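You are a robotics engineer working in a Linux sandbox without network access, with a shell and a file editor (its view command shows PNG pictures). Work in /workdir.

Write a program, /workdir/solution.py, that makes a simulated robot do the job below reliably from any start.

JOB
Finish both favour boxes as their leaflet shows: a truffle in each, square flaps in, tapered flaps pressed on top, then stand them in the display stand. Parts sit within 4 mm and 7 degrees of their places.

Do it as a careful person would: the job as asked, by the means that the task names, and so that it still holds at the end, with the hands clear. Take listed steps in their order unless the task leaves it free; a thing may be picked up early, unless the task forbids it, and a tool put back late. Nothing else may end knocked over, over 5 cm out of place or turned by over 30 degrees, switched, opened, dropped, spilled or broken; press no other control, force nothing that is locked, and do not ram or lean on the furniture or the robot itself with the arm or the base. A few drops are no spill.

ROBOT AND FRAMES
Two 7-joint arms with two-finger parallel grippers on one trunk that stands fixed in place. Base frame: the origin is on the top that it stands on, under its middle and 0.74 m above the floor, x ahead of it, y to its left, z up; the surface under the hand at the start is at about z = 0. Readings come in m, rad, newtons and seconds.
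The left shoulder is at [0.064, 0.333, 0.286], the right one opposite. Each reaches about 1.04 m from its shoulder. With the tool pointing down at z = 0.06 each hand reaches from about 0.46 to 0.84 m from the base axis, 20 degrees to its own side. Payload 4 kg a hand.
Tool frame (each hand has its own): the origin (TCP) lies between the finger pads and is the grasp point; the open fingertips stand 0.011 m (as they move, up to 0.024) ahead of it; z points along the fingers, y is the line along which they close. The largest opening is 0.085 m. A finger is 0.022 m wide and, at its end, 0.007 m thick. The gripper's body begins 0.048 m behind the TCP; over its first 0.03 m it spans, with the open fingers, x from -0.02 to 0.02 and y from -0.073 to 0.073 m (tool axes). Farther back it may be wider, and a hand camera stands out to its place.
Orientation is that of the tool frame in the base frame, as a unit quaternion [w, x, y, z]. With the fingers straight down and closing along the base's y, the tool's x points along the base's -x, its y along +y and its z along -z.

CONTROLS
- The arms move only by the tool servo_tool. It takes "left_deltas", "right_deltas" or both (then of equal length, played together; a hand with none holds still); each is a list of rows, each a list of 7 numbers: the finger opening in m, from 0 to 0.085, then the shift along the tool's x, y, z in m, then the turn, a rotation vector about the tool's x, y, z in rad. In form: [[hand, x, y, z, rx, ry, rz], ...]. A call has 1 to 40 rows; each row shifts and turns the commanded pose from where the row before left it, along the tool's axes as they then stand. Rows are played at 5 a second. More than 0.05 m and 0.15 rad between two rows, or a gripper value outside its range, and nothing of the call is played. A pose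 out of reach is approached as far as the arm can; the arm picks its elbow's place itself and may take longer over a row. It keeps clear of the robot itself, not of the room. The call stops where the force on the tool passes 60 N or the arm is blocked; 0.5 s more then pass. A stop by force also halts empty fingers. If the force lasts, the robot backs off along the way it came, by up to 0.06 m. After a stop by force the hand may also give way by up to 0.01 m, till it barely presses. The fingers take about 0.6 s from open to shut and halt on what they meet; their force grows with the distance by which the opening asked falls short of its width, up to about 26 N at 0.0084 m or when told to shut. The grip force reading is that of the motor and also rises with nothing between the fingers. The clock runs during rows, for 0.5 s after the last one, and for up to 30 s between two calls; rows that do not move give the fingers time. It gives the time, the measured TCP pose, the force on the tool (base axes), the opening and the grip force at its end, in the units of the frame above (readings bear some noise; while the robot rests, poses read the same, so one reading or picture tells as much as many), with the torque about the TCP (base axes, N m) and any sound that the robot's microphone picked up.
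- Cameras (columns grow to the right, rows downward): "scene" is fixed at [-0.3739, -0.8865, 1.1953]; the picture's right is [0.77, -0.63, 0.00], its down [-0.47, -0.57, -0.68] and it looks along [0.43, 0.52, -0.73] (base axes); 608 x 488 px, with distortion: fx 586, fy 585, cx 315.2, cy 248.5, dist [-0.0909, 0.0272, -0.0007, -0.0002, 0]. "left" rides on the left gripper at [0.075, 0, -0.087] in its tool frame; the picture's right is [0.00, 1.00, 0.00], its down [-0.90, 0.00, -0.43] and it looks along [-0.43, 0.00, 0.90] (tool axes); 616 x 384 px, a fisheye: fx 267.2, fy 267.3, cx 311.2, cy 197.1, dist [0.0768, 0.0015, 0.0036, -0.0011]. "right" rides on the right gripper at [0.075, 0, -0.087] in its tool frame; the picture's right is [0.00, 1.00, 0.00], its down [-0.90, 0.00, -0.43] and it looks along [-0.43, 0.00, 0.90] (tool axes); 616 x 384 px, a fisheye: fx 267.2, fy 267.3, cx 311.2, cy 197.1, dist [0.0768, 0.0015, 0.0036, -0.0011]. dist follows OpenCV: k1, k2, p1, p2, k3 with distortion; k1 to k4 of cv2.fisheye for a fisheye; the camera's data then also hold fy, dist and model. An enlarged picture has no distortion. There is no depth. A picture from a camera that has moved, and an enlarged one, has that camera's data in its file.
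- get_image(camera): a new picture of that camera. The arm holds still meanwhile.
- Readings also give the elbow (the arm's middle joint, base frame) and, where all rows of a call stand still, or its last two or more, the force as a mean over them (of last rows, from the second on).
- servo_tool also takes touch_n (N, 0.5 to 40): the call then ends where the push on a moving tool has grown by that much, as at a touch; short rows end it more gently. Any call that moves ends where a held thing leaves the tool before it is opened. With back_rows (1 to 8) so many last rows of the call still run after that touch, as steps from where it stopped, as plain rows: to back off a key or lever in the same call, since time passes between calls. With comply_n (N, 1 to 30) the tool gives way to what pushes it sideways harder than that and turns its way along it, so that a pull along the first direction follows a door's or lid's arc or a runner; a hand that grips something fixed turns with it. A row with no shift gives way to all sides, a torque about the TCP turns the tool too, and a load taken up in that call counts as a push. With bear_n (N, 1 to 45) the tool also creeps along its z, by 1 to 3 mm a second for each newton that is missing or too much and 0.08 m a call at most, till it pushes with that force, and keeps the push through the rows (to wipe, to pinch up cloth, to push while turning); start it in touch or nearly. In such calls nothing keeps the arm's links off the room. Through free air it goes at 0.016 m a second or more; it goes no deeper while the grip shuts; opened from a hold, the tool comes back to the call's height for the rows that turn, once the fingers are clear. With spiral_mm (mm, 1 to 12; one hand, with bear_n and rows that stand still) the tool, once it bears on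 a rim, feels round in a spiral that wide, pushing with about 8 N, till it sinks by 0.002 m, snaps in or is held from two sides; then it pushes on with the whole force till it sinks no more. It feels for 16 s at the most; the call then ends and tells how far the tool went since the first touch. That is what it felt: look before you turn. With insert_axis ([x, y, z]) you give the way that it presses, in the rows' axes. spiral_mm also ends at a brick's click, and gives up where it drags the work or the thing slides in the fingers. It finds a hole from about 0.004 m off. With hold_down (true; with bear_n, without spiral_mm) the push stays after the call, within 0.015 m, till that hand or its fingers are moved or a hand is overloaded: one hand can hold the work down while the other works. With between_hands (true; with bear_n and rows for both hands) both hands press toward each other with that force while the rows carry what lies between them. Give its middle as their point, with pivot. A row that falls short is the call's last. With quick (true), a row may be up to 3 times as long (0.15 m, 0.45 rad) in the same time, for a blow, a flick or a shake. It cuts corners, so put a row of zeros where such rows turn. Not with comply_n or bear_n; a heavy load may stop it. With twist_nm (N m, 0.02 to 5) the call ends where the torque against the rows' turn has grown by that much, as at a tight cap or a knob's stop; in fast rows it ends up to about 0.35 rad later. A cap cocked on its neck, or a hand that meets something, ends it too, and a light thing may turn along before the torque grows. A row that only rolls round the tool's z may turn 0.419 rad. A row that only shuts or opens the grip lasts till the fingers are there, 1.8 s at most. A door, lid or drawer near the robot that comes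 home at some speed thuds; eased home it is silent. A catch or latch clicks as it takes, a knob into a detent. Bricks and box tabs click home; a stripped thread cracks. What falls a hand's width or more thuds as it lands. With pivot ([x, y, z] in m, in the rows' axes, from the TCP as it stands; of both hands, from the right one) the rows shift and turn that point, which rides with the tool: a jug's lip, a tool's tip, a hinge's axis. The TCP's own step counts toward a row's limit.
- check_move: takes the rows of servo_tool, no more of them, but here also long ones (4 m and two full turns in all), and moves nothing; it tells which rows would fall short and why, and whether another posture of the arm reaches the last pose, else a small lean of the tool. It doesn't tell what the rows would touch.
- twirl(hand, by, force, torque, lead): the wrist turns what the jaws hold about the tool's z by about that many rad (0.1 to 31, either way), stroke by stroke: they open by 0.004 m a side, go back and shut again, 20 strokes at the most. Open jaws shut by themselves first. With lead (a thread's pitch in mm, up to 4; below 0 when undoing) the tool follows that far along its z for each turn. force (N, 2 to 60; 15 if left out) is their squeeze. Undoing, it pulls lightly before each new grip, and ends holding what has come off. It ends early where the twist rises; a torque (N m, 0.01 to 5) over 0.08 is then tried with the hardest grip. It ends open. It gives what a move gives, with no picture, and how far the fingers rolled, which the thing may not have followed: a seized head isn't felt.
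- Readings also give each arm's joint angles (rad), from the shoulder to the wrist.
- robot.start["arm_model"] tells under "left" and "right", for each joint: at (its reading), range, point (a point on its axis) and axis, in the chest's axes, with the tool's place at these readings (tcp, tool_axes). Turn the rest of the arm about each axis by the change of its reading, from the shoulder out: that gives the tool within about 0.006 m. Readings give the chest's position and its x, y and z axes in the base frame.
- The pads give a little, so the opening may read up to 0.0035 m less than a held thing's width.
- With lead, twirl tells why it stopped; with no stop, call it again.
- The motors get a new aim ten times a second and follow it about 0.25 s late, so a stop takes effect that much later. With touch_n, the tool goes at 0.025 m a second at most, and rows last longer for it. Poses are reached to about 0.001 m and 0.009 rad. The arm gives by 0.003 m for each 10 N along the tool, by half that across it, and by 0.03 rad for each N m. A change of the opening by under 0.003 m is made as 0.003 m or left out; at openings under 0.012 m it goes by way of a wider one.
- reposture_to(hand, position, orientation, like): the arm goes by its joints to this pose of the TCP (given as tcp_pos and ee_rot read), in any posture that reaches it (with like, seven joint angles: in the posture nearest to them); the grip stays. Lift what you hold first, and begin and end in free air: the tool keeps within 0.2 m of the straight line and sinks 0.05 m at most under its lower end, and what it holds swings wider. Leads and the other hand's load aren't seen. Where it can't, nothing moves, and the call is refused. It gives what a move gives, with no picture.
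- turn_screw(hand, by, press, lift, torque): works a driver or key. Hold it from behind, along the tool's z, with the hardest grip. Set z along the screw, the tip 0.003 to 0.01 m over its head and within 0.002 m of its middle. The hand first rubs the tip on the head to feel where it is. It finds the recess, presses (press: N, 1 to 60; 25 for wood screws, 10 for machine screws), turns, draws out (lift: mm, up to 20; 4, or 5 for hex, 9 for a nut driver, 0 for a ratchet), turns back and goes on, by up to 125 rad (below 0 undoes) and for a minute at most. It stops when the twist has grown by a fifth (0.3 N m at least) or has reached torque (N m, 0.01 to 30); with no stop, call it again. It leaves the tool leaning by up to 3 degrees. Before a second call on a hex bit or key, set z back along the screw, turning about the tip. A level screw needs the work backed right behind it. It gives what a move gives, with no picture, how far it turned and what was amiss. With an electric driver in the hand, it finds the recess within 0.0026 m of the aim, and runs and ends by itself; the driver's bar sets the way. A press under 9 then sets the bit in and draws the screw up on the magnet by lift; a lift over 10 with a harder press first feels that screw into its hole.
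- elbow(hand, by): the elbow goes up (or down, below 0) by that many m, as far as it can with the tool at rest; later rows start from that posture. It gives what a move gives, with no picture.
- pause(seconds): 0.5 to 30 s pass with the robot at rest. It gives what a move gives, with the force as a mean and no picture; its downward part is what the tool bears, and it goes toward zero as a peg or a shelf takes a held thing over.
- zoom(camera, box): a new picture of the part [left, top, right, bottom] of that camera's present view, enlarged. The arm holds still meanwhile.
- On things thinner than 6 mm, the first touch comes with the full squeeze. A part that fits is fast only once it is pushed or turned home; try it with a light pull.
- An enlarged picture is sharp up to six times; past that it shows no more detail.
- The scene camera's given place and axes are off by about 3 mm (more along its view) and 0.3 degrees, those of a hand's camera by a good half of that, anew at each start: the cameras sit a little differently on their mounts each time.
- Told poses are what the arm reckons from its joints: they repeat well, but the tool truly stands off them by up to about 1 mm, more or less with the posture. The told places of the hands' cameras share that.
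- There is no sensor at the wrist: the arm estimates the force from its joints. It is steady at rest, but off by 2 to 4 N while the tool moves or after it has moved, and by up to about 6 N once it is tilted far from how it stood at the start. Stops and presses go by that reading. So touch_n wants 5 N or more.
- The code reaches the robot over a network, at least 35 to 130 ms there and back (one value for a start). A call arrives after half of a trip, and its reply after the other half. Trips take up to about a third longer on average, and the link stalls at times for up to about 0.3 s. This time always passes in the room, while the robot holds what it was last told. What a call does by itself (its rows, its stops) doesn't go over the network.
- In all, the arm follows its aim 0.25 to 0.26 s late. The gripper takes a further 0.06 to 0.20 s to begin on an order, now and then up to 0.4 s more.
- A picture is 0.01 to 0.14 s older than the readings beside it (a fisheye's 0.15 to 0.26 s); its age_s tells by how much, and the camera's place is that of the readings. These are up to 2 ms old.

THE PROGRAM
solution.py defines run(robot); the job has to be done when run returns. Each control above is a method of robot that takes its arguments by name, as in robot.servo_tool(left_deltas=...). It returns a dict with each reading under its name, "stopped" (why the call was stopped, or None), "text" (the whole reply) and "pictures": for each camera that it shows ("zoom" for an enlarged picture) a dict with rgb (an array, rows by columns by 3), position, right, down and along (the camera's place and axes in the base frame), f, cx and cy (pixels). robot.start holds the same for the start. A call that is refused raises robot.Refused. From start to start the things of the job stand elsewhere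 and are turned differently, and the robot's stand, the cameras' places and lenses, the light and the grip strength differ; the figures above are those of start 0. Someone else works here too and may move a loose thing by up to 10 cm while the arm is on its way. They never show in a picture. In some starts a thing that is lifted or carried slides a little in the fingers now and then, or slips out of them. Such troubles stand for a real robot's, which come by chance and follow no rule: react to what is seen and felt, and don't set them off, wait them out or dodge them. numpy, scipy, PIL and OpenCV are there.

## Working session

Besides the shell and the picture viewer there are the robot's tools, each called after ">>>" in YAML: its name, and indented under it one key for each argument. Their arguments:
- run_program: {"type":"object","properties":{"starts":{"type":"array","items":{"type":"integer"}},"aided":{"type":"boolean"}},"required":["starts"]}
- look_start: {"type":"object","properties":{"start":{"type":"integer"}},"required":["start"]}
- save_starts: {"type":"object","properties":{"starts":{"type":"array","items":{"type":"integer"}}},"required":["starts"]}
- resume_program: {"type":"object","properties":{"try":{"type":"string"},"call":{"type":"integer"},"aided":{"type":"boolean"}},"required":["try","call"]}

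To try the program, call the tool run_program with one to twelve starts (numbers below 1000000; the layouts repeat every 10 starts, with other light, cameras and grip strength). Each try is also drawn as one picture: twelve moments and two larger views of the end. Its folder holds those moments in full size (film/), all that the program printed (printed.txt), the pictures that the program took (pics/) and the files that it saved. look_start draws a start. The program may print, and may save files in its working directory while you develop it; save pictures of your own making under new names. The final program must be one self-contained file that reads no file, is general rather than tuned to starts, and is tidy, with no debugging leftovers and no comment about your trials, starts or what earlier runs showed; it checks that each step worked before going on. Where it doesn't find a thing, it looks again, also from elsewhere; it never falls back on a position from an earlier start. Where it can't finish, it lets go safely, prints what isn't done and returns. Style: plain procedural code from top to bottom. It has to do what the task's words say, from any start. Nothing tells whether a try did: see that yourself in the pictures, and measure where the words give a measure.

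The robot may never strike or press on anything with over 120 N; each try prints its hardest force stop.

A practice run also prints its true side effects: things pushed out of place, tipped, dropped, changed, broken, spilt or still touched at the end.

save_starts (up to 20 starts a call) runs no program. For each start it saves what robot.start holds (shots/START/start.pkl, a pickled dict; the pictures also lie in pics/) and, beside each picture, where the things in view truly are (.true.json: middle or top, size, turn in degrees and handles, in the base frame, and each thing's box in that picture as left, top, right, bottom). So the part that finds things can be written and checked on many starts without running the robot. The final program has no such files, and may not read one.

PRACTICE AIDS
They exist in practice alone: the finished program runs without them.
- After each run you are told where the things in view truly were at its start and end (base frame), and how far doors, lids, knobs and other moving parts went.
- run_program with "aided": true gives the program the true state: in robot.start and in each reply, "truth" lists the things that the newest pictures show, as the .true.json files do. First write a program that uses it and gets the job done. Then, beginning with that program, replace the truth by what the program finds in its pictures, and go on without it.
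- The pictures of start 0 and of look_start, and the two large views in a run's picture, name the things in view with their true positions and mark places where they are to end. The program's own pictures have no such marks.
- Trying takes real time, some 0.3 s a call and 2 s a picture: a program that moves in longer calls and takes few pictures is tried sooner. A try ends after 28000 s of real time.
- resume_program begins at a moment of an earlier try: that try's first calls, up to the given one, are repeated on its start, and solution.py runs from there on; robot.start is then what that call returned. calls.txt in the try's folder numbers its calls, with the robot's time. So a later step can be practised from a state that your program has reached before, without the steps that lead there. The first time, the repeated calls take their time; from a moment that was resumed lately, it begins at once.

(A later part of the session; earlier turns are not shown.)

View /workdir/v.png

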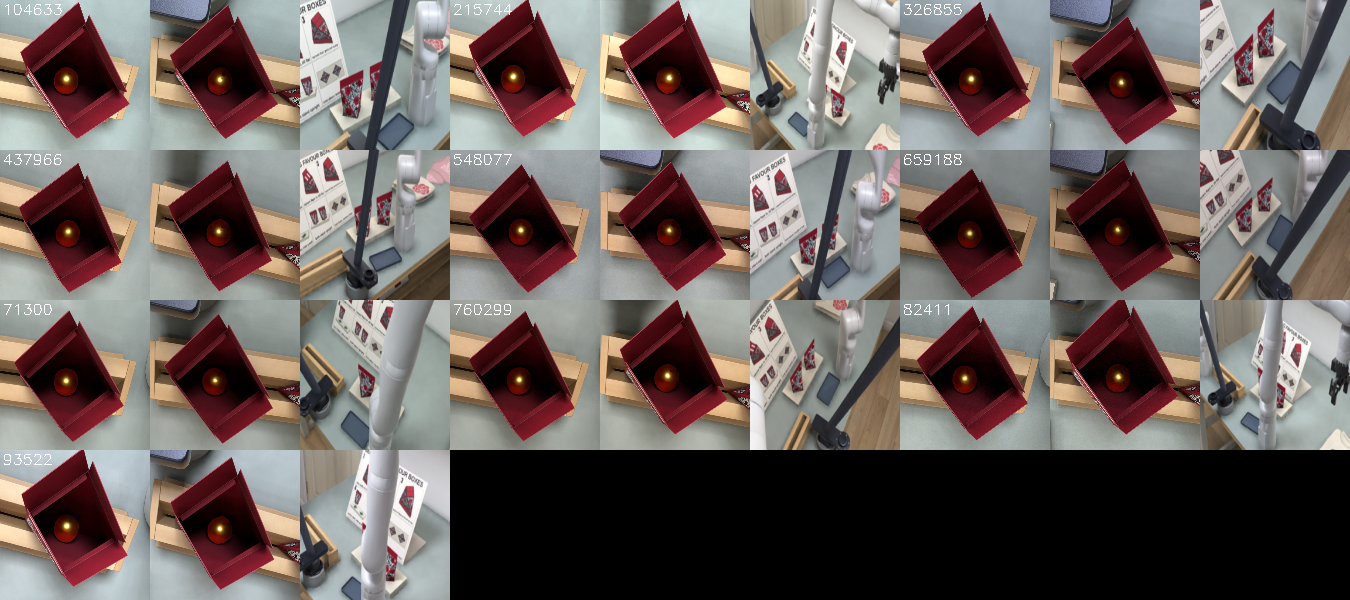

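View /workdir/v2.png

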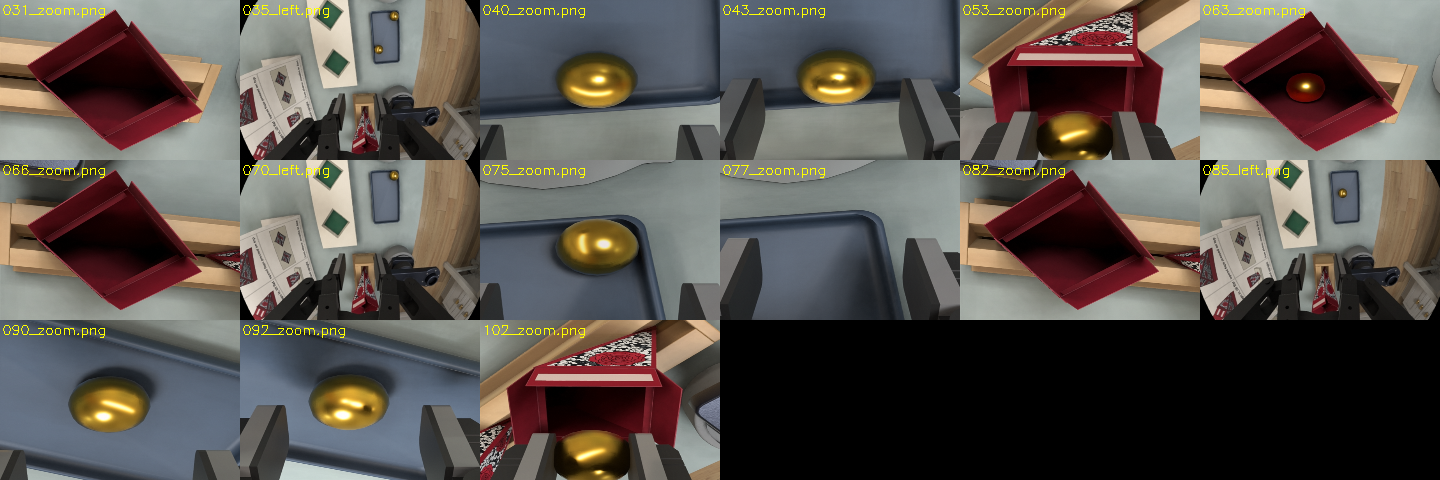

